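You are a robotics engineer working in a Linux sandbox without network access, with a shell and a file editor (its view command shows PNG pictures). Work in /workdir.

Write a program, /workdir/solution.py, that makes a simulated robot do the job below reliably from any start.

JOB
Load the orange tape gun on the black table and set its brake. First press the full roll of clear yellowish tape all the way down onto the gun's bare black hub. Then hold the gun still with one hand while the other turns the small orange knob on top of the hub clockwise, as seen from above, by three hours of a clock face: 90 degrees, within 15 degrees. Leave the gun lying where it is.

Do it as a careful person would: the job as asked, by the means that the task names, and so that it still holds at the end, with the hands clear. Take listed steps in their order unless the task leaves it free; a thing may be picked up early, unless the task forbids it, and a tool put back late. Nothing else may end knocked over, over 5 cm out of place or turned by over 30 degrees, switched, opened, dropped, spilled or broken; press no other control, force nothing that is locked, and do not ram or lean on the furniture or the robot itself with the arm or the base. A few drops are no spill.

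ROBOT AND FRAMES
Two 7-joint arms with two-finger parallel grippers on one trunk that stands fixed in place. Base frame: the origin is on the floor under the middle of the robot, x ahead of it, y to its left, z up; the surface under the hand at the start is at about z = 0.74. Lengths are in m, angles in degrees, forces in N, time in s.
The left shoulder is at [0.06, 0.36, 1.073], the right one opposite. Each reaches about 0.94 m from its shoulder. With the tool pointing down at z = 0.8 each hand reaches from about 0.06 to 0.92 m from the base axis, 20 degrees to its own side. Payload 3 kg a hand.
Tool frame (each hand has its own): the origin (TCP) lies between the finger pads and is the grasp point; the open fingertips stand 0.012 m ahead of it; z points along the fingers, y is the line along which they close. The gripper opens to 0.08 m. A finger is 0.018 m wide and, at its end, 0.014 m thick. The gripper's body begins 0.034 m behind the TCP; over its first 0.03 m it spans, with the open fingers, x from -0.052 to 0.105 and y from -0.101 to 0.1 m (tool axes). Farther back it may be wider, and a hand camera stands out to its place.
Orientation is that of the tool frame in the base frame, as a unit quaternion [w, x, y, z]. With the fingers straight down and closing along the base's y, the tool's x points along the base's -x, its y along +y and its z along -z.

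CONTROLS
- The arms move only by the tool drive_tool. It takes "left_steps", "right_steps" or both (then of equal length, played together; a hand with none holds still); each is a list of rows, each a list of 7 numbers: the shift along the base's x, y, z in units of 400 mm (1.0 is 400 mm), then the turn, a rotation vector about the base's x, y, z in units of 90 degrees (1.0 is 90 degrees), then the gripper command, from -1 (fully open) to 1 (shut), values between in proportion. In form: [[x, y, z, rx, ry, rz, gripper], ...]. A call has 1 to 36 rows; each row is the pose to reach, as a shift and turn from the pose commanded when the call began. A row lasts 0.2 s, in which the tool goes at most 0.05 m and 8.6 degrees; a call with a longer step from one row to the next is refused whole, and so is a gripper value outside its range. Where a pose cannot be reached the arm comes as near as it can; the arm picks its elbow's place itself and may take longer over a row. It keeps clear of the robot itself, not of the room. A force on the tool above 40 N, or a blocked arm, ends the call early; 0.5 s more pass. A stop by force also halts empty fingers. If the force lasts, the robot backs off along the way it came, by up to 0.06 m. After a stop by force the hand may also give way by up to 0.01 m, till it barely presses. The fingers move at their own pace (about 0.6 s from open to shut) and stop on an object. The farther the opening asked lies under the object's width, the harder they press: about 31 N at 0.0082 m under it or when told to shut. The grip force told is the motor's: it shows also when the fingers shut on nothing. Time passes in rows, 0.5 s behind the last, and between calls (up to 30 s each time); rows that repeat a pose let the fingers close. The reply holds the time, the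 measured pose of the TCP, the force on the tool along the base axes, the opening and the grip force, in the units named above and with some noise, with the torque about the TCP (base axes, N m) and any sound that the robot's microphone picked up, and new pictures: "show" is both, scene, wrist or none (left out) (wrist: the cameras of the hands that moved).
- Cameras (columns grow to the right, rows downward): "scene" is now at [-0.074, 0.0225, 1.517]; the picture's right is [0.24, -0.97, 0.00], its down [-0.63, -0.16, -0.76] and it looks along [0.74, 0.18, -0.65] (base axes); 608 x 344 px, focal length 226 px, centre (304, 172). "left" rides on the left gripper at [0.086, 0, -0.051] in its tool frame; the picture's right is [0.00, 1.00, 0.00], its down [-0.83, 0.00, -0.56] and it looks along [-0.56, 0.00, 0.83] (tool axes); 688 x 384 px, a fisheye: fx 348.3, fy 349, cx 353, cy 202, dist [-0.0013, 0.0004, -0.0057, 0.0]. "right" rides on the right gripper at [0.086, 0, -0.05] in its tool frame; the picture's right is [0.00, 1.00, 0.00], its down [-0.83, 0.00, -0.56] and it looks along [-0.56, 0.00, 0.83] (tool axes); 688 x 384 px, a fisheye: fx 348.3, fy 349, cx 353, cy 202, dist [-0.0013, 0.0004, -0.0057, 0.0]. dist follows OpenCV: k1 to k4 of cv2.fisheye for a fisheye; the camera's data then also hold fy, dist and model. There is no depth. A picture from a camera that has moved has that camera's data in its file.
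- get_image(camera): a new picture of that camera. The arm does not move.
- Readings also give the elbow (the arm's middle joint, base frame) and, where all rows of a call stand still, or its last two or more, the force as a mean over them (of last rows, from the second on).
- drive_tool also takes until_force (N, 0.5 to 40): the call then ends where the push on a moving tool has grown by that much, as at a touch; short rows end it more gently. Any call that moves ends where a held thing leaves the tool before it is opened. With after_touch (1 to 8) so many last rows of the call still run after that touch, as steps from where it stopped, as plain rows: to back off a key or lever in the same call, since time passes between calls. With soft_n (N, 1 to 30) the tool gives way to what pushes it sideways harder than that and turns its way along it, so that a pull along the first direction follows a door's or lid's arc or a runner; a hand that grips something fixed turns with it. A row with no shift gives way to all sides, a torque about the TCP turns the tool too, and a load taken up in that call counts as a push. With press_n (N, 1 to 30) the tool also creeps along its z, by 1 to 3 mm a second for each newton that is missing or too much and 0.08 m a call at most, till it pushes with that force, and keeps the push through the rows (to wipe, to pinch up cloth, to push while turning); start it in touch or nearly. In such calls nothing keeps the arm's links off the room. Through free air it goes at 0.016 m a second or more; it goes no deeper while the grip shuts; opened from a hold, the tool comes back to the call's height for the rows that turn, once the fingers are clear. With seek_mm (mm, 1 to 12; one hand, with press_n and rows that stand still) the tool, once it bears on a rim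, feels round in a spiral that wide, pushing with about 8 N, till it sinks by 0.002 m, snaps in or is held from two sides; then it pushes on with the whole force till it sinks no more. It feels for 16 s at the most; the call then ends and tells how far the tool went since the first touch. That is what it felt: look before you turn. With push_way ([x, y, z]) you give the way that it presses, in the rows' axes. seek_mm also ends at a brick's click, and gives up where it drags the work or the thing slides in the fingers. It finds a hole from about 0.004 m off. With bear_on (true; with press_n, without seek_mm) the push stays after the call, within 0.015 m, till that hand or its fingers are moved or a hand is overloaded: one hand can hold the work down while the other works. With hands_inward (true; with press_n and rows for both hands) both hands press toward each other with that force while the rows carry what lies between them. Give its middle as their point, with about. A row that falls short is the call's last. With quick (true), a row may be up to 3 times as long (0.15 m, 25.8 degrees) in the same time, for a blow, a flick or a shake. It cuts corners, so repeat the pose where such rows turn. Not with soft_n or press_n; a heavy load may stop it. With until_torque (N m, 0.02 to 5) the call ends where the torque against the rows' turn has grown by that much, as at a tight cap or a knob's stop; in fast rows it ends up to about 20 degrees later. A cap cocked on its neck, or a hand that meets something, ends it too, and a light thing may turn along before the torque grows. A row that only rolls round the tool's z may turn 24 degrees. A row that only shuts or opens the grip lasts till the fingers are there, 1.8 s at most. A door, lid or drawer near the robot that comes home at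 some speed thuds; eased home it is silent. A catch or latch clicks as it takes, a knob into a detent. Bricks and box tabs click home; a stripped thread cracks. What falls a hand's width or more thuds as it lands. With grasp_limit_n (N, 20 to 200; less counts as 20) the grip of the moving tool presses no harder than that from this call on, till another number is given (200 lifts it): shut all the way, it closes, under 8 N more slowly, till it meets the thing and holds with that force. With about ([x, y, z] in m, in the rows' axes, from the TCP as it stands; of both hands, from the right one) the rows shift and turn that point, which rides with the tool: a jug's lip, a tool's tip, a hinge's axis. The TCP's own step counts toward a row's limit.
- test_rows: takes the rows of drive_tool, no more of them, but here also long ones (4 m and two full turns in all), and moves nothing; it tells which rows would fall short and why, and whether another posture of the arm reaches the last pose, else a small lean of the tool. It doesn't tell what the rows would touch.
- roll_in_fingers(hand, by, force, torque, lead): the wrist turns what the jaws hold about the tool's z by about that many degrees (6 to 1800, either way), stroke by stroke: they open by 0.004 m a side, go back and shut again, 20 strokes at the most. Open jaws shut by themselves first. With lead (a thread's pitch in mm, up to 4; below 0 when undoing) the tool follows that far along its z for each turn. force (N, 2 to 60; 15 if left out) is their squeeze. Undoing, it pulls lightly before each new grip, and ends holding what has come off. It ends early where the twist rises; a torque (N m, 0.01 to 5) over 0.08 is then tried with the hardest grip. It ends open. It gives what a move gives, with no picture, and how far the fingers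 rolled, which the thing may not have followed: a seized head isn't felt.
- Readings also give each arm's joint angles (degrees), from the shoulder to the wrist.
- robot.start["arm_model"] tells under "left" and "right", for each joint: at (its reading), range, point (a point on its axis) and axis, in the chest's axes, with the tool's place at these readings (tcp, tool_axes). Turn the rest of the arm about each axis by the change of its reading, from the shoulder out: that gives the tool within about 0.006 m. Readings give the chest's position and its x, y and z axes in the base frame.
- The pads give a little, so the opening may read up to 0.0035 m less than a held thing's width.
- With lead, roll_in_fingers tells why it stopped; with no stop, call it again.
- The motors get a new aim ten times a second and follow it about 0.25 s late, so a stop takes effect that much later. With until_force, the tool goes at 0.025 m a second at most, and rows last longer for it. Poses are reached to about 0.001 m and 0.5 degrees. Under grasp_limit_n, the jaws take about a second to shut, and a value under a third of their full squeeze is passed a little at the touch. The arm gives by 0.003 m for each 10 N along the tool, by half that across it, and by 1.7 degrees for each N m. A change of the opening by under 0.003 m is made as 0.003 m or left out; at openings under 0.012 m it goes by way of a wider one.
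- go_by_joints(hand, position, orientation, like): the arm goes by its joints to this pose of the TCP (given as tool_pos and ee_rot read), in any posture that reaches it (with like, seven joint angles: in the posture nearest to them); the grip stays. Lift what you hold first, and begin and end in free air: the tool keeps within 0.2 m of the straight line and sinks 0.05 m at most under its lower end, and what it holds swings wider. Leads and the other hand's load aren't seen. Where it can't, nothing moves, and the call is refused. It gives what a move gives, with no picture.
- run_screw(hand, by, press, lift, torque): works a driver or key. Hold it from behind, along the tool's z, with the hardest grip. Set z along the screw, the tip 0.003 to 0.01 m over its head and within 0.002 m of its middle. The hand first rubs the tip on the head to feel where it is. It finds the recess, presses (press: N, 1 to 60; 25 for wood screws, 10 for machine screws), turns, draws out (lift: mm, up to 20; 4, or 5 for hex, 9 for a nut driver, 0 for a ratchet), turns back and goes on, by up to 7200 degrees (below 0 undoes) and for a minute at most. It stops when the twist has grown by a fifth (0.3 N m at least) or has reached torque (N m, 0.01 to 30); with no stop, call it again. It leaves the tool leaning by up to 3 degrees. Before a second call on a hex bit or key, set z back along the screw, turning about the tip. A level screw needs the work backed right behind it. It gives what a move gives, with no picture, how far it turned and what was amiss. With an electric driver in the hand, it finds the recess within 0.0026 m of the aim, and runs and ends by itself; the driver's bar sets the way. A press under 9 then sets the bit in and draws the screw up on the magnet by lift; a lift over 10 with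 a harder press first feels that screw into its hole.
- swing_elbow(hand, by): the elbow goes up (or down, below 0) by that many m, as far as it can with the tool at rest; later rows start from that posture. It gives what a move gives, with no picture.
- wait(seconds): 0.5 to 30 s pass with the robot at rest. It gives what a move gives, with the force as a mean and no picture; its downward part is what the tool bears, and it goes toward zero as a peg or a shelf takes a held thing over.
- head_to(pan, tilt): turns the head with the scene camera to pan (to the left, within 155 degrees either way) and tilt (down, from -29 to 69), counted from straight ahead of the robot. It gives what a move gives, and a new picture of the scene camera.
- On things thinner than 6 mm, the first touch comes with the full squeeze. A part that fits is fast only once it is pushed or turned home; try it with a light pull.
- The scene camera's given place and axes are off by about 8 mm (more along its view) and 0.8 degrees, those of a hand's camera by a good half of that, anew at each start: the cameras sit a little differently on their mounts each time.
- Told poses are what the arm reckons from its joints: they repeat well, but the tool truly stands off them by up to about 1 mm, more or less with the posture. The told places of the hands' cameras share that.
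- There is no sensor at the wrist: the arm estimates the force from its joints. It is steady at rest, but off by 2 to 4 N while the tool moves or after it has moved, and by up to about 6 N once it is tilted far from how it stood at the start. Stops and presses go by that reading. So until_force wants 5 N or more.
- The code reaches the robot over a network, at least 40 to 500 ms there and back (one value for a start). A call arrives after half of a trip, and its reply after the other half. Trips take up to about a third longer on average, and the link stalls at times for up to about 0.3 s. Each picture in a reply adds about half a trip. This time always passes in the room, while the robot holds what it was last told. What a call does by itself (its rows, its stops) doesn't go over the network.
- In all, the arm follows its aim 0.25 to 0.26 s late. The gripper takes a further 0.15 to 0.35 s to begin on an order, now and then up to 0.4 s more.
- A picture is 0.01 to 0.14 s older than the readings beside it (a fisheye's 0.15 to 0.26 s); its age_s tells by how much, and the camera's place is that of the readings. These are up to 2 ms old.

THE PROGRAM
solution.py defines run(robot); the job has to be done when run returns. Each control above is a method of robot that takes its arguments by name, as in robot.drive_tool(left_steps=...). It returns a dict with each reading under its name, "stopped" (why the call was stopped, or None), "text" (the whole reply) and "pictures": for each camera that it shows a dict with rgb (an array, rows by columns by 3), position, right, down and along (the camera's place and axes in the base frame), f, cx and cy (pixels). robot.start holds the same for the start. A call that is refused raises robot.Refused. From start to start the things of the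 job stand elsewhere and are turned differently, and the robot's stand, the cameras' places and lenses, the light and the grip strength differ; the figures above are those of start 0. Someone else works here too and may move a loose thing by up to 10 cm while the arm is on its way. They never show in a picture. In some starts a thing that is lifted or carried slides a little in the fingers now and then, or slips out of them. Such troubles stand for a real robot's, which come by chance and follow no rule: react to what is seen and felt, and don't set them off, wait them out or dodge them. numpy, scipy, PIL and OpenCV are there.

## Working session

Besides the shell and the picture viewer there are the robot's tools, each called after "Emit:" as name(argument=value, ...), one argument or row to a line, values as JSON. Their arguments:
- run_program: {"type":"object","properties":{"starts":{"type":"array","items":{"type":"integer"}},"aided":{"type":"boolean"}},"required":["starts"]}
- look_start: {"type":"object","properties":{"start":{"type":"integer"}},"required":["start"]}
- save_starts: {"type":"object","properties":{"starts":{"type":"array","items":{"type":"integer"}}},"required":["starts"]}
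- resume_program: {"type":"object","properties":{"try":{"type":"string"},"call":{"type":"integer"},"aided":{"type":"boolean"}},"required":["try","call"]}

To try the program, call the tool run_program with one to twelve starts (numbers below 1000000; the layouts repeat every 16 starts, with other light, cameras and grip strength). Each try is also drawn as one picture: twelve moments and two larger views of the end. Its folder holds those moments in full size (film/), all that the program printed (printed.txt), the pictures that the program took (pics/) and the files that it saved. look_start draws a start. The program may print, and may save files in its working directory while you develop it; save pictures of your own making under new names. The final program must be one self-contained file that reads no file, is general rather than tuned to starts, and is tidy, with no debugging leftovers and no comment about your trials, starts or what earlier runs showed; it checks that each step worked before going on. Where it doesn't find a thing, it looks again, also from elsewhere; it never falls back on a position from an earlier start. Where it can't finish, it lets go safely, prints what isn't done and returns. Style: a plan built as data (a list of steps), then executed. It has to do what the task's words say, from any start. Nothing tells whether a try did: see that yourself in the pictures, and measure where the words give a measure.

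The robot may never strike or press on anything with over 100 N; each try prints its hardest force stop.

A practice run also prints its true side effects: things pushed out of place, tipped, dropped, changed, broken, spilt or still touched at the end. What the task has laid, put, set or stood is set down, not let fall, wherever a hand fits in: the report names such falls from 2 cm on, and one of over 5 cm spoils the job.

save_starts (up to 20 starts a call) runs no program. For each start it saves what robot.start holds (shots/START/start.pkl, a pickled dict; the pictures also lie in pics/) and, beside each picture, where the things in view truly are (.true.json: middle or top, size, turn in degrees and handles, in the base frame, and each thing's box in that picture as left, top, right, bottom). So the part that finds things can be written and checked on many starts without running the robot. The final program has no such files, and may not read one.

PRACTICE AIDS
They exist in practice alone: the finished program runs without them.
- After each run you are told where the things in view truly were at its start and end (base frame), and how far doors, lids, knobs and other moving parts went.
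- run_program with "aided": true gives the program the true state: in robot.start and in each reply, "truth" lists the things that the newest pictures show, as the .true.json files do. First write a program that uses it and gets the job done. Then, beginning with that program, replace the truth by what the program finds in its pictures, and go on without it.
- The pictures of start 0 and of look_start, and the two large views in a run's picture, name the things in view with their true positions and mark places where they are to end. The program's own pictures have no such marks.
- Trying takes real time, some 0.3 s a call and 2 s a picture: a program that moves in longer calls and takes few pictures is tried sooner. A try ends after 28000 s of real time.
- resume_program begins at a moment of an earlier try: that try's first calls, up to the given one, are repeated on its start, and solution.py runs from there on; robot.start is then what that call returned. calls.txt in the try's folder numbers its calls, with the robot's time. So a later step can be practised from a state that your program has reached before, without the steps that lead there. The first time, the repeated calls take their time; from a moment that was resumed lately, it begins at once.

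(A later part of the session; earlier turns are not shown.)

View /workdir/runs/021_start48/film.png

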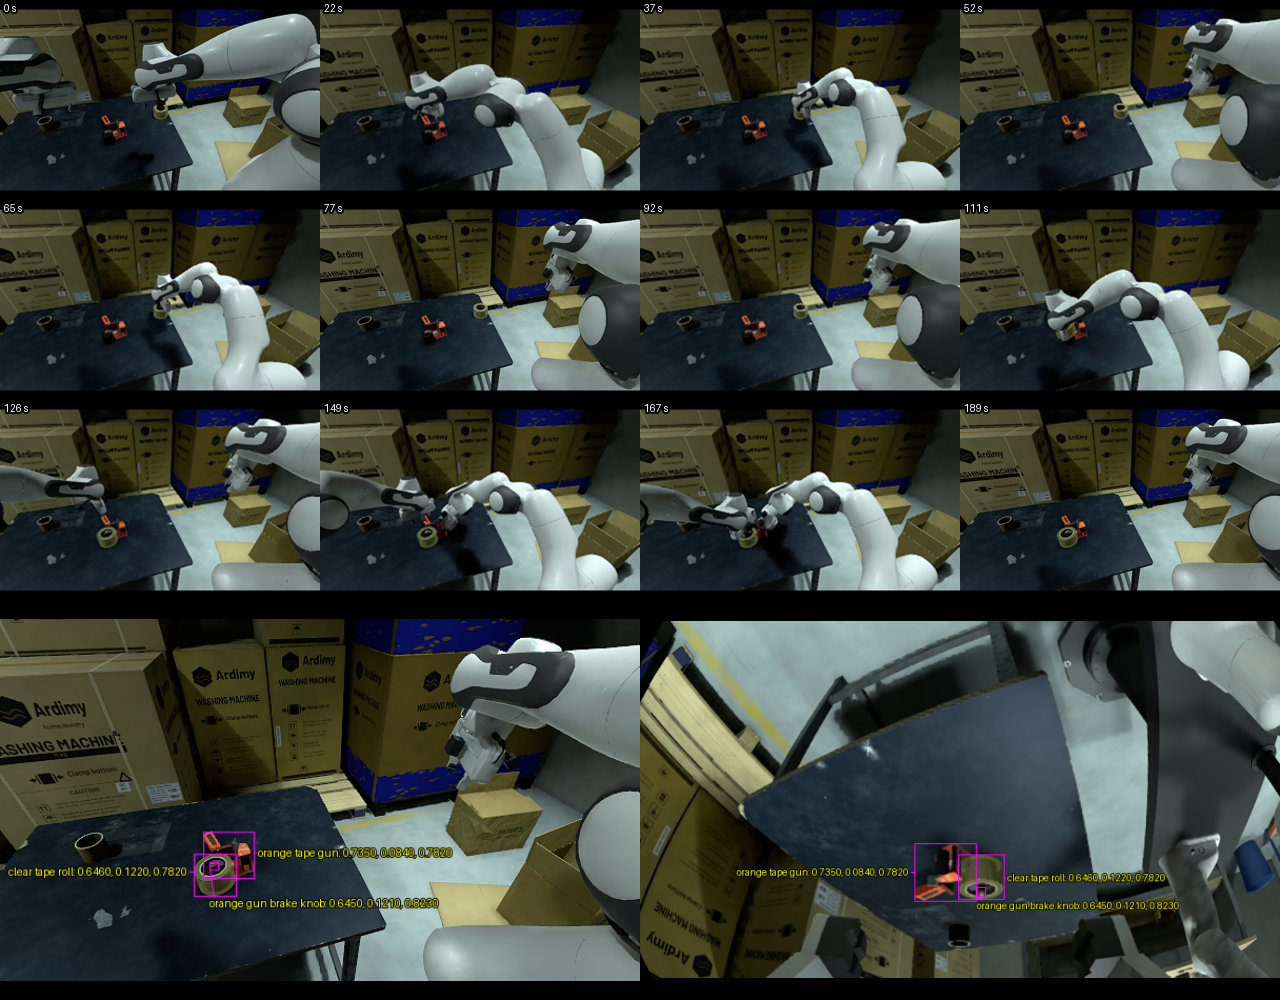

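Emit:
run_program(
  starts=[60,61,62,63,1064,2065,3066,4067,5068,6069,7070,8071],
)

```text
start 60: the program ran to its end; ended at 153 s after 80 calls; force stops 0; side effects: none; picture: runs/022_start60/film.png
truly, at the start (base frame, m): clear tape roll middle [0.533, -0.171, 0.776], turned 9.0 degrees; orange tape gun hub top [0.597, 0.072, 0.746], turned -90.0 degrees; orange tape gun middle [0.687, 0.034, 0.782], turned -90.0 degrees; orange gun brake knob middle [0.597, 0.072, 0.823], turned to 0.0 degrees (shut 0.0, open 180.0); sixth clear tape length middle [0.498, -0.125, 0.776], turned to 0.0 degrees (shut 0.0, open 140.0); fifth clear tape length middle [0.517, -0.116, 0.776], turned to -0.0 degrees (shut 0.0, open 140.0); seventh clear tape length middle [0.484, -0.141, 0.776], turned to 0.0 degrees (shut 0.0, open 140.0); fourth clear tape length middle [0.539, -0.114, 0.776], turned to 0.0 degrees (shut 0.0, open 140.0); third clear tape length middle [0.559, -0.12, 0.776], turned to 0.0 degrees (shut 0.0, open 140.0); second clear tape length middle [0.576, -0.133, 0.776], turned to -0.0 degrees (shut 0.0, open 140.0); first clear tape length middle [0.587, -0.152, 0.776], turned to -0.0 degrees (shut 0.0, open 140.0); orange gun wiper middle [0.596, -0.047, 0.782], turned to 0.0 degrees (shut -20.0, open 50.0); orange gun roller middle [0.661, -0.026, 0.782], turned to -0.0 degrees (shut 0.0, open 360.0); orange gun tape guide middle [0.688, -0.008, 0.786], turned to -0.2 degrees (shut 0.0, open 38.0); orange gun hub spring middle [0.615, 0.103, 0.778], slid to -0.0 (shut 0.0, open 0.004); orange gun hub middle [0.597, 0.071, 0.777], turned to -0.0 degrees (shut 0.0, open 360.0)
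truly, at the end (base frame, m): clear tape roll middle [0.598, 0.073, 0.782], turned -2.0 degrees; orange tape gun middle [0.687, 0.034, 0.782], turned -90.0 degrees; orange gun brake knob middle [0.597, 0.072, 0.823], turned to 89.7 degrees (shut 0.0, open 180.0)
truly, parts that move: orange gun brake knob turns from 0 (shut) to 180 (open) degrees: 0 at the start, 0 to 89.7 on the way, 89.7 at the end; sixth clear tape length turns from 0 (shut) to 140 (open) degrees: 0 at the start, 0 to 0 on the way, -0 at the end; fifth clear tape length turns from 0 (shut) to 140 (open) degrees: -0 at the start, -0 to -0 on the way, -0 at the end; seventh clear tape length turns from 0 (shut) to 140 (open) degrees: 0 at the start, 0 to 0 on the way, 0 at the end; fourth clear tape length turns from 0 (shut) to 140 (open) degrees: 0 at the start, 0 to 0 on the way, -0 at the end; third clear tape length turns from 0 (shut) to 140 (open) degrees: 0 at the start, 0 to 0 on the way, -0 at the end; second clear tape length turns from 0 (shut) to 140 (open) degrees: -0 at the start, -0 to -0 on the way, -0 at the end; first clear tape length turns from 0 (shut) to 140 (open) degrees: -0 at the start, -0 to 0.1 on the way, 0.1 at the end
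Could not set the roll on the hub: the roll slipped out of the fingers.
The roll is seated and the brake is set.

start 61: the program ran to its end; ended at 123 s after 59 calls; force stops 0; side effects: none; picture: runs/022_start61/film.png
truly, at the start (base frame, m): clear tape roll middle [0.524, -0.221, 0.776], turned 164.0 degrees; orange tape gun hub top [0.697, 0.122, 0.746], turned -90.0 degrees; orange tape gun middle [0.787, 0.084, 0.782], turned -90.0 degrees; orange gun brake knob middle [0.697, 0.122, 0.823], turned to 0.0 degrees (shut 0.0, open 180.0); first clear tape length middle [0.467, -0.216, 0.776], turned to -0.0 degrees (shut 0.0, open 140.0); orange gun wiper middle [0.696, 0.003, 0.782], turned to 0.0 degrees (shut -20.0, open 50.0); orange gun hub spring middle [0.715, 0.153, 0.778], slid to -0.0 (shut 0.0, open 0.004); orange gun hub middle [0.697, 0.121, 0.777], turned to -0.0 degrees (shut 0.0, open 360.0); orange gun roller middle [0.761, 0.024, 0.782], turned to -0.0 degrees (shut 0.0, open 360.0); orange gun tape guide middle [0.788, 0.042, 0.786], turned to -0.2 degrees (shut 0.0, open 38.0)
truly, at the end (base frame, m): clear tape roll middle [0.7, 0.12, 0.782], turned -135.0 degrees; orange tape gun middle [0.79, 0.083, 0.782], turned -89.0 degrees; orange gun brake knob middle [0.699, 0.12, 0.823], turned to 89.9 degrees (shut 0.0, open 180.0)
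truly, parts that move: orange gun brake knob turns from 0 (shut) to 180 (open) degrees: 0 at the start, 0 to 89.9 on the way, 89.9 at the end; first clear tape length turns from 0 (shut) to 140 (open) degrees: -0 at the start, -0 to -0 on the way, -0 at the end; orange gun wiper turns from -20 (shut) to 50 (open) degrees: 0 at the start, 0 to 0 on the way, 0 at the end; orange gun hub spring slides from 0 (shut) to 4 (open) mm: -0 at the start, -0 to 1.7 on the way, 1.6 at the end; orange gun hub turns from 0 (shut) to 360 (open) degrees: -0 at the start, -1.4 to -0 on the way, -1.4 at the end; orange gun roller turns from 0 (shut) to 360 (open) degrees: -0 at the start, -0.1 to -0 on the way, -0.1 at the end; orange gun tape guide turns from 0 (shut) to 38 (open) degrees: -0.2 at the start, -0.2 to -0.2 on the way, -0.2 at the end; clear tape end turns from 0 (shut) to 140 (open) degrees: 0 at the start, 0 to 0 on the way, 0 at the end
The roll is seated and the brake is set.

start 62: the program ran to its end; ended at 129 s after 61 calls; force stops 0; side effects: none; picture: runs/022_start62/film.png
truly, at the start (base frame, m): clear tape roll middle [0.833, -0.32, 0.776], turned -133.0 degrees; orange tape gun hub top [0.647, 0.022, 0.746], turned -90.0 degrees; orange tape gun middle [0.737, -0.016, 0.782], turned -90.0 degrees; orange gun brake knob middle [0.647, 0.022, 0.823], turned to 0.0 degrees (shut 0.0, open 180.0); orange gun hub spring middle [0.665, 0.053, 0.778], slid to -0.0 (shut 0.0, open 0.004); orange gun hub middle [0.647, 0.021, 0.777], turned to -0.0 degrees (shut 0.0, open 360.0); orange gun wiper middle [0.646, -0.097, 0.782], turned to 0.0 degrees (shut -20.0, open 50.0); orange gun roller middle [0.711, -0.076, 0.782], turned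 to -0.0 degrees (shut 0.0, open 360.0); orange gun tape guide middle [0.738, -0.058, 0.786], turned to -0.2 degrees (shut 0.0, open 38.0)
truly, at the end (base frame, m): clear tape roll middle [0.647, 0.022, 0.782], turned -125.0 degrees; orange tape gun middle [0.737, -0.016, 0.782], turned -90.0 degrees; orange gun brake knob middle [0.647, 0.021, 0.823], turned to 89.9 degrees (shut 0.0, open 180.0)
truly, parts that move: orange gun brake knob turns from 0 (shut) to 180 (open) degrees: 0 at the start, 0 to 89.9 on the way, 89.9 at the end; orange gun hub spring slides from 0 (shut) to 4 (open) mm: -0 at the start, -0 to 2.4 on the way, 2.2 at the end; orange gun hub turns from 0 (shut) to 360 (open) degrees: -0 at the start, -0 to 0.2 on the way, 0.2 at the end; orange gun wiper turns from -20 (shut) to 50 (open) degrees: 0 at the start, 0 to 0 on the way, 0 at the end; orange gun roller turns from 0 (shut) to 360 (open) degrees: -0 at the start, -0.1 to -0 on the way, -0.1 at the end; orange gun tape guide turns from 0 (shut) to 38 (open) degrees: -0.2 at the start, -0.2 to -0.2 on the way, -0.2 at the end; first clear tape length turns from 0 (shut) to 140 (open) degrees: -0 at the start, -0 to -0 on the way, 0 at the end; second clear tape length turns from 0 (shut) to 140 (open) degrees: -0 at the start, -0 to -0 on the way, 0 at the end
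The roll is seated and the brake is set.

start 63: the program ran to its end; ended at 136 s after 62 calls; force stops 0; side effects: none; picture: runs/022_start63/film.png
truly, at the start (base frame, m): clear tape roll middle [0.554, -0.168, 0.776], turned -115.0 degrees; orange tape gun hub top [0.647, 0.122, 0.746], turned -90.0 degrees; orange tape gun middle [0.737, 0.084, 0.782], turned -90.0 degrees; orange gun brake knob middle [0.647, 0.122, 0.823], turned to 0.0 degrees (shut 0.0, open 180.0); clear tape end middle [0.576, -0.115, 0.776], turned to 0.0 degrees (shut 0.0, open 140.0); orange gun wiper middle [0.646, 0.003, 0.782], turned to 0.0 degrees (shut -20.0, open 50.0); orange gun roller middle [0.711, 0.024, 0.782], turned to -0.0 degrees (shut 0.0, open 360.0); orange gun hub spring middle [0.665, 0.153, 0.778], slid to -0.0 (shut 0.0, open 0.004); orange gun hub middle [0.647, 0.121, 0.777], turned to -0.0 degrees (shut 0.0, open 360.0); orange gun tape guide middle [0.738, 0.042, 0.786], turned to -0.2 degrees (shut 0.0, open 38.0)
truly, at the end (base frame, m): clear tape roll middle [0.646, 0.121, 0.782], turned -59.0 degrees; orange tape gun middle [0.737, 0.084, 0.782], turned -89.0 degrees; orange gun brake knob middle [0.646, 0.12, 0.823], turned to 89.9 degrees (shut 0.0, open 180.0)
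truly, parts that move: orange gun brake knob turns from 0 (shut) to 180 (open) degrees: 0 at the start, 0 to 89.9 on the way, 89.9 at the end; clear tape end turns from 0 (shut) to 140 (open) degrees: 0 at the start, 0 to 0 on the way, 0 at the end; orange gun wiper turns from -20 (shut) to 50 (open) degrees: 0 at the start, 0 to 0 on the way, 0 at the end; orange gun roller turns from 0 (shut) to 360 (open) degrees: -0 at the start, -0.1 to -0 on the way, -0.1 at the end; orange gun hub spring slides from 0 (shut) to 4 (open) mm: -0 at the start, -0 to 1.7 on the way, 1.6 at the end; orange gun hub turns from 0 (shut) to 360 (open) degrees: -0 at the start, -0 to 0.3 on the way, 0.2 at the end; orange gun tape guide turns from 0 (shut) to 38 (open) degrees: -0.2 at the start, -0.2 to -0.2 on the way, -0.2 at the end; eighth clear tape length turns from 0 (shut) to 140 (open) degrees: 0 at the start, 0 to 0 on the way, 0 at the end
The roll is seated and the brake is set.

start 1064: the program ran to its end; ended at 128 s after 60 calls; force stops 0; side effects: none; picture: runs/022_start1064/film.png
truly, at the start (base frame, m): clear tape roll middle [0.497, -0.092, 0.776], turned 34.0 degrees; orange tape gun hub top [0.597, 0.172, 0.746], turned -90.0 degrees; orange tape gun middle [0.687, 0.134, 0.782], turned -90.0 degrees; orange gun brake knob middle [0.597, 0.172, 0.823], turned to 0.0 degrees (shut 0.0, open 180.0); first clear tape length middle [0.538, -0.052, 0.776], turned to -0.0 degrees (shut 0.0, open 140.0); orange gun hub spring middle [0.615, 0.203, 0.778], slid to -0.0 (shut 0.0, open 0.004); second clear tape length middle [0.52, -0.039, 0.776], turned to -0.0 degrees (shut 0.0, open 140.0); third clear tape length middle [0.499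, -0.035, 0.776], turned to 0.0 degrees (shut 0.0, open 140.0); fourth clear tape length middle [0.478, -0.038, 0.776], turned to 0.0 degrees (shut 0.0, open 140.0); fifth clear tape length middle [0.46, -0.048, 0.776], turned to -0.0 degrees (shut 0.0, open 140.0); sixth clear tape length middle [0.446, -0.065, 0.776], turned to 0.0 degrees (shut 0.0, open 140.0); orange gun hub middle [0.597, 0.171, 0.777], turned to -0.0 degrees (shut 0.0, open 360.0); orange gun wiper middle [0.596, 0.054, 0.782], turned to 0.0 degrees (shut -20.0, open 50.0)
truly, at the end (base frame, m): clear tape roll middle [0.597, 0.172, 0.782], turned 89.0 degrees; orange tape gun middle [0.687, 0.134, 0.782], turned -90.0 degrees; orange gun brake knob middle [0.597, 0.171, 0.823], turned to 89.2 degrees (shut 0.0, open 180.0)
truly, parts that move: orange gun brake knob turns from 0 (shut) to 180 (open) degrees: 0 at the start, 0 to 89.3 on the way, 89.2 at the end; first clear tape length turns from 0 (shut) to 140 (open) degrees: -0 at the start, -0.1 to -0 on the way, 0 at the end; orange gun hub spring slides from 0 (shut) to 4 (open) mm: -0 at the start, -0 to 1.9 on the way, 1.6 at the end; second clear tape length turns from 0 (shut) to 140 (open) degrees: -0 at the start, -0.1 to -0 on the way, -0 at the end; third clear tape length turns from 0 (shut) to 140 (open) degrees: 0 at the start, -0.1 to 0 on the way, 0 at the end; fourth clear tape length turns from 0 (shut) to 140 (open) degrees: 0 at the start, 0 to 0 on the way, -0 at the end; fifth clear tape length turns from 0 (shut) to 140 (open) degrees: -0 at the start, -0 to -0 on the way, -0 at the end; sixth clear tape length turns from 0 (shut) to 140 (open) degrees: 0 at the start, 0 to 0 on the way, 0 at the end
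The roll is seated and the brake is set.

start 2065: the program ran to its end; ended at 126 s after 62 calls; force stops 0; side effects: none; picture: runs/022_start2065/film.png
truly, at the start (base frame, m): clear tape roll middle [0.547, -0.162, 0.776], turned 98.0 degrees; orange tape gun hub top [0.597, 0.072, 0.746], turned -90.0 degrees; orange tape gun middle [0.687, 0.034, 0.782], turned -90.0 degrees; orange gun brake knob middle [0.597, 0.072, 0.823], turned to 0.0 degrees (shut 0.0, open 180.0); fourth clear tape length middle [0.49, -0.155, 0.776], turned to 0.0 degrees (shut 0.0, open 140.0); third clear tape length middle [0.497, -0.135, 0.776], turned to 0.0 degrees (shut 0.0, open 140.0); second clear tape length middle [0.51, -0.118, 0.776], turned to -0.0 degrees (shut 0.0, open 140.0); first clear tape length middle [0.529, -0.108, 0.776], turned to -0.0 degrees (shut 0.0, open 140.0); orange gun wiper middle [0.596, -0.047, 0.782], turned to 0.0 degrees (shut -20.0, open 50.0); orange gun hub spring middle [0.615, 0.103, 0.778], slid to -0.0 (shut 0.0, open 0.004); orange gun hub middle [0.597, 0.071, 0.777], turned to -0.0 degrees (shut 0.0, open 360.0); orange gun roller middle [0.661, -0.026, 0.782], turned to -0.0 degrees (shut 0.0, open 360.0); orange gun tape guide middle [0.688, -0.008, 0.786], turned to -0.2 degrees (shut 0.0, open 38.0)
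truly, at the end (base frame, m): clear tape roll middle [0.597, 0.072, 0.782], turned 81.0 degrees; orange tape gun middle [0.686, 0.034, 0.782], turned -90.0 degrees; orange gun brake knob middle [0.597, 0.072, 0.823], turned to 89.8 degrees (shut 0.0, open 180.0)
truly, parts that move: orange gun brake knob turns from 0 (shut) to 180 (open) degrees: 0 at the start, 0 to 89.8 on the way, 89.8 at the end; fourth clear tape length turns from 0 (shut) to 140 (open) degrees: 0 at the start, 0 to 0 on the way, 0 at the end; third clear tape length turns from 0 (shut) to 140 (open) degrees: 0 at the start, 0 to 0 on the way, 0 at the end; second clear tape length turns from 0 (shut) to 140 (open) degrees: -0 at the start, -0 to -0 on the way, -0 at the end; first clear tape length turns from 0 (shut) to 140 (open) degrees: -0 at the start, -0.1 to -0 on the way, -0 at the end; orange gun wiper turns from -20 (shut) to 50 (open) degrees: 0 at the start, 0 to 0 on the way, 0 at the end; orange gun hub spring slides from 0 (shut) to 4 (open) mm: -0 at the start, -0 to 2.5 on the way, 2.2 at the end; orange gun hub turns from 0 (shut) to 360 (open) degrees: -0 at the start, -0.3 to -0 on the way, -0.2 at the end
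The roll is seated and the brake is set.

start 3066: the program ran to its end; ended at 174 s after 81 calls; force stops 0; side effects: none; picture: runs/022_start3066/film.png
truly, at the start (base frame, m): clear tape roll middle [0.59, -0.08, 0.776], turned -156.0 degrees; orange tape gun hub top [0.597, 0.222, 0.746], turned -90.0 degrees; orange tape gun middle [0.687, 0.184, 0.782], turned -90.0 degrees; orange gun brake knob middle [0.597, 0.222, 0.823], turned to 0.0 degrees (shut 0.0, open 180.0); orange gun hub spring middle [0.615, 0.253, 0.778], slid to -0.0 (shut 0.0, open 0.004); orange gun hub middle [0.597, 0.221, 0.777], turned to -0.0 degrees (shut 0.0, open 360.0); orange gun wiper middle [0.596, 0.103, 0.782], turned to 0.0 degrees (shut -20.0, open 50.0); orange gun tape guide middle [0.688, 0.142, 0.786], turned to -0.2 degrees (shut 0.0, open 38.0)
truly, at the end (base frame, m): clear tape roll middle [0.597, 0.223, 0.782], turned -105.0 degrees; orange tape gun middle [0.687, 0.185, 0.782], turned -90.0 degrees; orange gun brake knob middle [0.597, 0.223, 0.823], turned to 89.4 degrees (shut 0.0, open 180.0)
truly, parts that move: orange gun brake knob turns from 0 (shut) to 180 (open) degrees: 0 at the start, 0 to 89.4 on the way, 89.4 at the end; orange gun hub spring slides from 0 (shut) to 4 (open) mm: -0 at the start, -0 to 1.7 on the way, 1.6 at the end; orange gun hub turns from 0 (shut) to 360 (open) degrees: -0 at the start, -0 to 0.6 on the way, 0.4 at the end; orange gun wiper turns from -20 (shut) to 50 (open) degrees: 0 at the start, 0 to 0 on the way, 0 at the end; orange gun tape guide turns from 0 (shut) to 38 (open) degrees: -0.2 at the start, -0.2 to -0.2 on the way, -0.2 at the end; orange gun roller turns from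 0 (shut) to 360 (open) degrees: -0 at the start, -0.1 to -0 on the way, -0.1 at the end; clear tape end turns from 0 (shut) to 140 (open) degrees: 0 at the start, 0 to 0 on the way, 0 at the end; eighth clear tape length turns from 0 (shut) to 140 (open) degrees: 0 at the start, 0 to 0 on the way, 0 at the end
Could not set the roll on the hub: the roll slipped out of the fingers.
The roll is seated and the brake is set.

start 4067: the program ran to its end; ended at 134 s after 62 calls; force stops 0; side effects: none; picture: runs/022_start4067/film.png
truly, at the start (base frame, m): clear tape roll middle [0.44, 0.019, 0.776], turned -109.0 degrees; orange tape gun hub top [0.647, 0.222, 0.746], turned -90.0 degrees; orange tape gun middle [0.737, 0.184, 0.782], turned -90.0 degrees; orange gun brake knob middle [0.647, 0.222, 0.823], turned to 0.0 degrees (shut 0.0, open 180.0); eighth clear tape length middle [0.475, 0.065, 0.776], turned to 0.0 degrees (shut 0.0, open 140.0); clear tape end middle [0.456, 0.074, 0.776], turned to 0.0 degrees (shut 0.0, open 140.0); orange gun wiper middle [0.646, 0.103, 0.782], turned to 0.0 degrees (shut -20.0, open 50.0); orange gun hub spring middle [0.665, 0.253, 0.778], slid to -0.0 (shut 0.0, open 0.004); orange gun hub middle [0.647, 0.221, 0.777], turned to -0.0 degrees (shut 0.0, open 360.0)
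truly, at the end (base frame, m): clear tape roll middle [0.648, 0.22, 0.782], turned -58.0 degrees; orange tape gun middle [0.739, 0.184, 0.782], turned -89.0 degrees; orange gun brake knob middle [0.648, 0.22, 0.823], turned to 89.6 degrees (shut 0.0, open 180.0)
truly, parts that move: orange gun brake knob turns from 0 (shut) to 180 (open) degrees: 0 at the start, 0 to 89.7 on the way, 89.6 at the end; eighth clear tape length turns from 0 (shut) to 140 (open) degrees: 0 at the start, 0 to 0 on the way, 0 at the end; clear tape end turns from 0 (shut) to 140 (open) degrees: 0 at the start, 0 to 0 on the way, -0 at the end; orange gun wiper turns from -20 (shut) to 50 (open) degrees: 0 at the start, 0 to 0 on the way, -0 at the end; orange gun hub spring slides from 0 (shut) to 4 (open) mm: -0 at the start, -0 to 1.7 on the way, 1.6 at the end; orange gun hub turns from 0 (shut) to 360 (open) degrees: -0 at the start, -0 to 1 on the way, 0.9 at the end; orange gun roller turns from 0 (shut) to 360 (open) degrees: -0 at the start, -0.1 to -0 on the way, -0.1 at the end; orange gun tape guide turns from 0 (shut) to 38 (open) degrees: -0.2 at the start, -0.2 to -0.2 on the way, -0.2 at the end
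The roll is seated and the brake is set.

start 5068: the program ran to its end; ended at 125 s after 63 calls; force stops 0; side effects: none; picture: runs/022_start5068/film.png
truly, at the start (base frame, m): clear tape roll middle [0.533, -0.171, 0.776], turned 9.0 degrees; orange tape gun hub top [0.597, 0.072, 0.746], turned -90.0 degrees; orange tape gun middle [0.687, 0.034, 0.782], turned -90.0 degrees; orange gun brake knob middle [0.597, 0.072, 0.823], turned to 0.0 degrees (shut 0.0, open 180.0); second clear tape length middle [0.576, -0.133, 0.776], turned to -0.0 degrees (shut 0.0, open 140.0); third clear tape length middle [0.559, -0.12, 0.776], turned to 0.0 degrees (shut 0.0, open 140.0); fourth clear tape length middle [0.539, -0.114, 0.776], turned to 0.0 degrees (shut 0.0, open 140.0); seventh clear tape length middle [0.484, -0.141, 0.776], turned to 0.0 degrees (shut 0.0, open 140.0); fifth clear tape length middle [0.517, -0.116, 0.776], turned to -0.0 degrees (shut 0.0, open 140.0); sixth clear tape length middle [0.498, -0.125, 0.776], turned to 0.0 degrees (shut 0.0, open 140.0); orange gun wiper middle [0.596, -0.047, 0.782], turned to 0.0 degrees (shut -20.0, open 50.0); orange gun hub spring middle [0.615, 0.103, 0.778], slid to -0.0 (shut 0.0, open 0.004); orange gun roller middle [0.661, -0.026, 0.782], turned to -0.0 degrees (shut 0.0, open 360.0); orange gun hub middle [0.597, 0.071, 0.777], turned to -0.0 degrees (shut 0.0, open 360.0)
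truly, at the end (base frame, m): clear tape roll middle [0.596, 0.071, 0.782], turned 1.0 degrees; orange tape gun middle [0.686, 0.034, 0.782], turned -89.0 degrees; orange gun brake knob middle [0.596, 0.07, 0.823], turned to 89.5 degrees (shut 0.0, open 180.0)
truly, parts that move: orange gun brake knob turns from 0 (shut) to 180 (open) degrees: 0 at the start, 0 to 89.5 on the way, 89.5 at the end; second clear tape length turns from 0 (shut) to 140 (open) degrees: -0 at the start, -0 to -0 on the way, -0 at the end; third clear tape length turns from 0 (shut) to 140 (open) degrees: 0 at the start, 0 to 0 on the way, -0 at the end; fourth clear tape length turns from 0 (shut) to 140 (open) degrees: 0 at the start, 0 to 0 on the way, -0 at the end; seventh clear tape length turns from 0 (shut) to 140 (open) degrees: 0 at the start, 0 to 0 on the way, 0 at the end; fifth clear tape length turns from 0 (shut) to 140 (open) degrees: -0 at the start, -0 to -0 on the way, -0 at the end; sixth clear tape length turns from 0 (shut) to 140 (open) degrees: 0 at the start, 0 to 0 on the way, 0 at the end; orange gun wiper turns from -20 (shut) to 50 (open) degrees: 0 at the start, 0 to 0 on the way, -0 at the end
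The roll is seated and the brake is set.

start 6069: the program ran to its end; ended at 133 s after 61 calls; force stops 0; side effects: none; picture: runs/022_start6069/film.png
truly, at the start (base frame, m): clear tape roll middle [0.731, -0.245, 0.776], turned -60.0 degrees; orange tape gun hub top [0.597, 0.122, 0.746], turned -90.0 degrees; orange tape gun middle [0.687, 0.084, 0.782], turned -90.0 degrees; orange gun brake knob middle [0.597, 0.122, 0.823], turned to 0.0 degrees (shut 0.0, open 180.0); orange gun wiper middle [0.596, 0.004, 0.782], turned to 0.0 degrees (shut -20.0, open 50.0); clear tape end middle [0.7, -0.196, 0.776], turned to 0.0 degrees (shut 0.0, open 140.0); eighth clear tape length middle [0.72, -0.189, 0.776], turned to 0.0 degrees (shut 0.0, open 140.0); orange gun roller middle [0.661, 0.024, 0.782], turned to -0.0 degrees (shut 0.0, open 360.0); orange gun hub spring middle [0.615, 0.153, 0.778], slid to -0.0 (shut 0.0, open 0.004); orange gun hub middle [0.597, 0.121, 0.777], turned to -0.0 degrees (shut 0.0, open 360.0); orange gun tape guide middle [0.688, 0.042, 0.786], turned to -0.2 degrees (shut 0.0, open 38.0)
truly, at the end (base frame, m): clear tape roll middle [0.599, 0.122, 0.782], turned -62.0 degrees; orange tape gun middle [0.689, 0.084, 0.782], turned -90.0 degrees; orange gun brake knob middle [0.599, 0.121, 0.823], turned to 90.0 degrees (shut 0.0, open 180.0)
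truly, parts that move: orange gun brake knob turns from 0 (shut) to 180 (open) degrees: 0 at the start, 0 to 90 on the way, 90 at the end; orange gun wiper turns from -20 (shut) to 50 (open) degrees: 0 at the start, 0 to 0 on the way, 0 at the end; clear tape end turns from 0 (shut) to 140 (open) degrees: 0 at the start, 0 to 0 on the way, 0 at the end; eighth clear tape length turns from 0 (shut) to 140 (open) degrees: 0 at the start, 0 to 0 on the way, 0 at the end; orange gun roller turns from 0 (shut) to 360 (open) degrees: -0 at the start, -0.1 to -0 on the way, -0.1 at the end; orange gun hub spring slides from 0 (shut) to 4 (open) mm: -0 at the start, -0 to 1.9 on the way, 1.6 at the end; orange gun hub turns from 0 (shut) to 360 (open) degrees: -0 at the start, -2.6 to -0 on the way, -2.6 at the end; orange gun tape guide turns from 0 (shut) to 38 (open) degrees: -0.2 at the start, -0.2 to -0.2 on the way, -0.2 at the end
The roll is seated and the brake is set.

start 7070: the program ran to its end; ended at 135 s after 63 calls; force stops 0; side effects: none; picture: runs/022_start7070/film.png
truly, at the start (base frame, m): clear tape roll middle [0.833, -0.32, 0.776], turned -133.0 degrees; orange tape gun hub top [0.647, 0.022, 0.746], turned -90.0 degrees; orange tape gun middle [0.737, -0.016, 0.782], turned -90.0 degrees; orange gun brake knob middle [0.647, 0.022, 0.823], turned to 0.0 degrees (shut 0.0, open 180.0); orange gun hub spring middle [0.665, 0.053, 0.778], slid to -0.0 (shut 0.0, open 0.004); orange gun hub middle [0.647, 0.021, 0.777], turned to -0.0 degrees (shut 0.0, open 360.0); orange gun wiper middle [0.646, -0.096, 0.782], turned to 0.0 degrees (shut -20.0, open 50.0); orange gun tape guide middle [0.738, -0.058, 0.786],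 turned to -0.2 degrees (shut 0.0, open 38.0); orange gun roller middle [0.711, -0.076, 0.782], turned to -0.0 degrees (shut 0.0, open 360.0)
truly, at the end (base frame, m): clear tape roll middle [0.649, 0.023, 0.782], turned -133.0 degrees; orange tape gun middle [0.738, -0.016, 0.782], turned -90.0 degrees; orange gun brake knob middle [0.649, 0.023, 0.823], turned to 90.2 degrees (shut 0.0, open 180.0)
truly, parts that move: orange gun brake knob turns from 0 (shut) to 180 (open) degrees: 0 at the start, 0 to 90.2 on the way, 90.2 at the end; orange gun hub spring slides from 0 (shut) to 4 (open) mm: -0 at the start, -0 to 2.4 on the way, 2.1 at the end; orange gun hub turns from 0 (shut) to 360 (open) degrees: -0 at the start, -1.2 to 0.1 on the way, -1.1 at the end; orange gun wiper turns from -20 (shut) to 50 (open) degrees: 0 at the start, 0 to 0 on the way, 0 at the end; orange gun tape guide turns from 0 (shut) to 38 (open) degrees: -0.2 at the start, -0.2 to -0.2 on the way, -0.2 at the end; orange gun roller turns from 0 (shut) to 360 (open) degrees: -0 at the start, -0.3 to -0 on the way, -0.3 at the end; first clear tape length turns from 0 (shut) to 140 (open) degrees: -0 at the start, -0 to -0 on the way, 0 at the end; second clear tape length turns from 0 (shut) to 140 (open) degrees: -0 at the start, -0 to -0 on the way, 0 at the end
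The roll is seated and the brake is set.

start 8071: the program ran to its end; ended at 116 s after 61 calls; force stops 0; side effects: none; picture: runs/022_start8071/film.png
truly, at the start (base frame, m): clear tape roll middle [0.674, -0.091, 0.776], turned -81.0 degrees; orange tape gun hub top [0.747, 0.122, 0.746], turned -90.0 degrees; orange tape gun middle [0.837, 0.084, 0.782], turned -90.0 degrees; orange gun brake knob middle [0.747, 0.122, 0.823], turned to 0.0 degrees (shut 0.0, open 180.0); clear tape end middle [0.662, -0.035, 0.776], turned to 0.0 degrees (shut 0.0, open 140.0); orange gun wiper middle [0.746, 0.003, 0.782], turned to 0.0 degrees (shut -20.0, open 50.0)
truly, at the end (base frame, m): clear tape roll middle [0.751, 0.122, 0.782], turned -33.0 degrees; orange tape gun middle [0.84, 0.084, 0.782], turned -90.0 degrees; orange gun brake knob middle [0.75, 0.122, 0.823], turned to 89.2 degrees (shut 0.0, open 180.0)
truly, parts that move: orange gun brake knob turns from 0 (shut) to 180 (open) degrees: 0 at the start, 0 to 89.2 on the way, 89.2 at the end; clear tape end turns from 0 (shut) to 140 (open) degrees: 0 at the start, 0 to 0 on the way, 0 at the end; orange gun wiper turns from -20 (shut) to 50 (open) degrees: 0 at the start, 0 to 0 on the way, 0 at the end; orange gun hub turns from 0 (shut) to 360 (open) degrees: -0 at the start, -0 to 1.2 on the way, 1 at the end; orange gun roller turns from 0 (shut) to 360 (open) degrees: -0 at the start, -0.1 to -0 on the way, -0.1 at the end; orange gun hub spring slides from 0 (shut) to 4 (open) mm: -0 at the start, -0 to 2.3 on the way, 2.1 at the end; orange gun tape guide turns from 0 (shut) to 38 (open) degrees: -0.2 at the start, -0.2 to -0.2 on the way, -0.2 at the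 end; eighth clear tape length turns from 0 (shut) to 140 (open) degrees: 0 at the start, 0 to 0 on the way, 0 at the end
The roll is seated and the brake is set.
```

View /workdir/runs/021_start50/film.png

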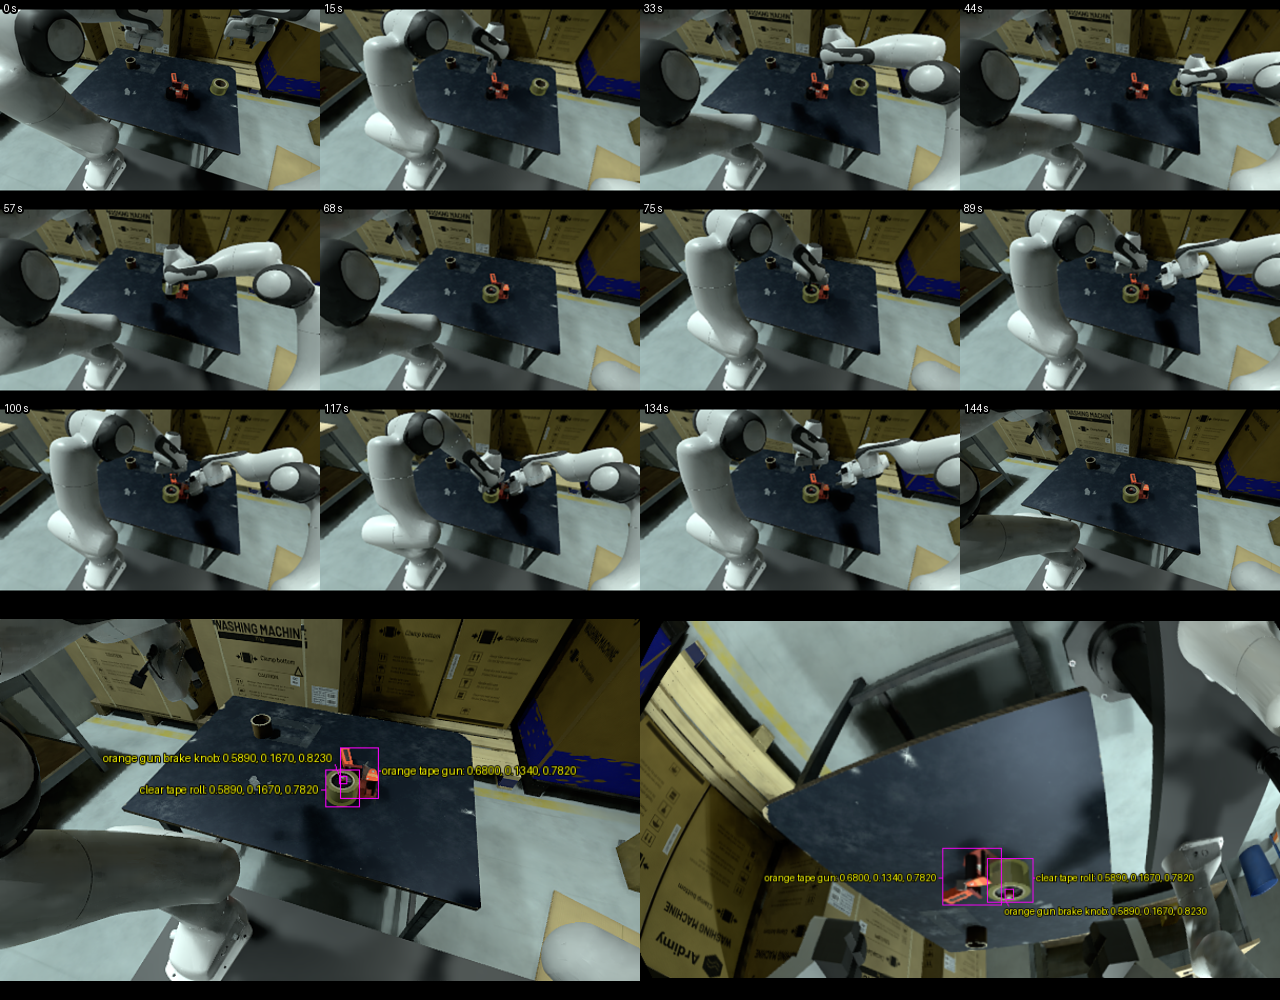

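```bash
cd /workdir && ls runs/021_start50/pics | grep png | tr '\n' ' '; echo; cmp solution.py runs/022_start8071/solution.py && cmp solution.py runs/021_start48/solution.py && echo "same file as tried"; grep -c 'slipped' runs/02[12]_start*/printed.txt | grep -v ':0'; cat runs/02[12]_start*/printed.txt | sort | uniq -c
```

```text
000_left.png 000_right.png 000_scene.png 004_left.png 006_left.png 009_left.png 013_right.png 015_right.png 018_right.png 020_right.png 023_right.png 027_right.png 032_right.png 042_left.png 050_left.png 063_left.png 074_left.png 
same file as tried
runs/021_start48/printed.txt:2
runs/021_start52/printed.txt:1
runs/021_start54/printed.txt:1
runs/021_start57/printed.txt:1
runs/021_start59/printed.txt:1
runs/022_start3066/printed.txt:1
runs/022_start60/printed.txt:1
      8 Could not set the roll on the hub: the roll slipped out of the fingers.
     24 The roll is seated and the brake is set.
```

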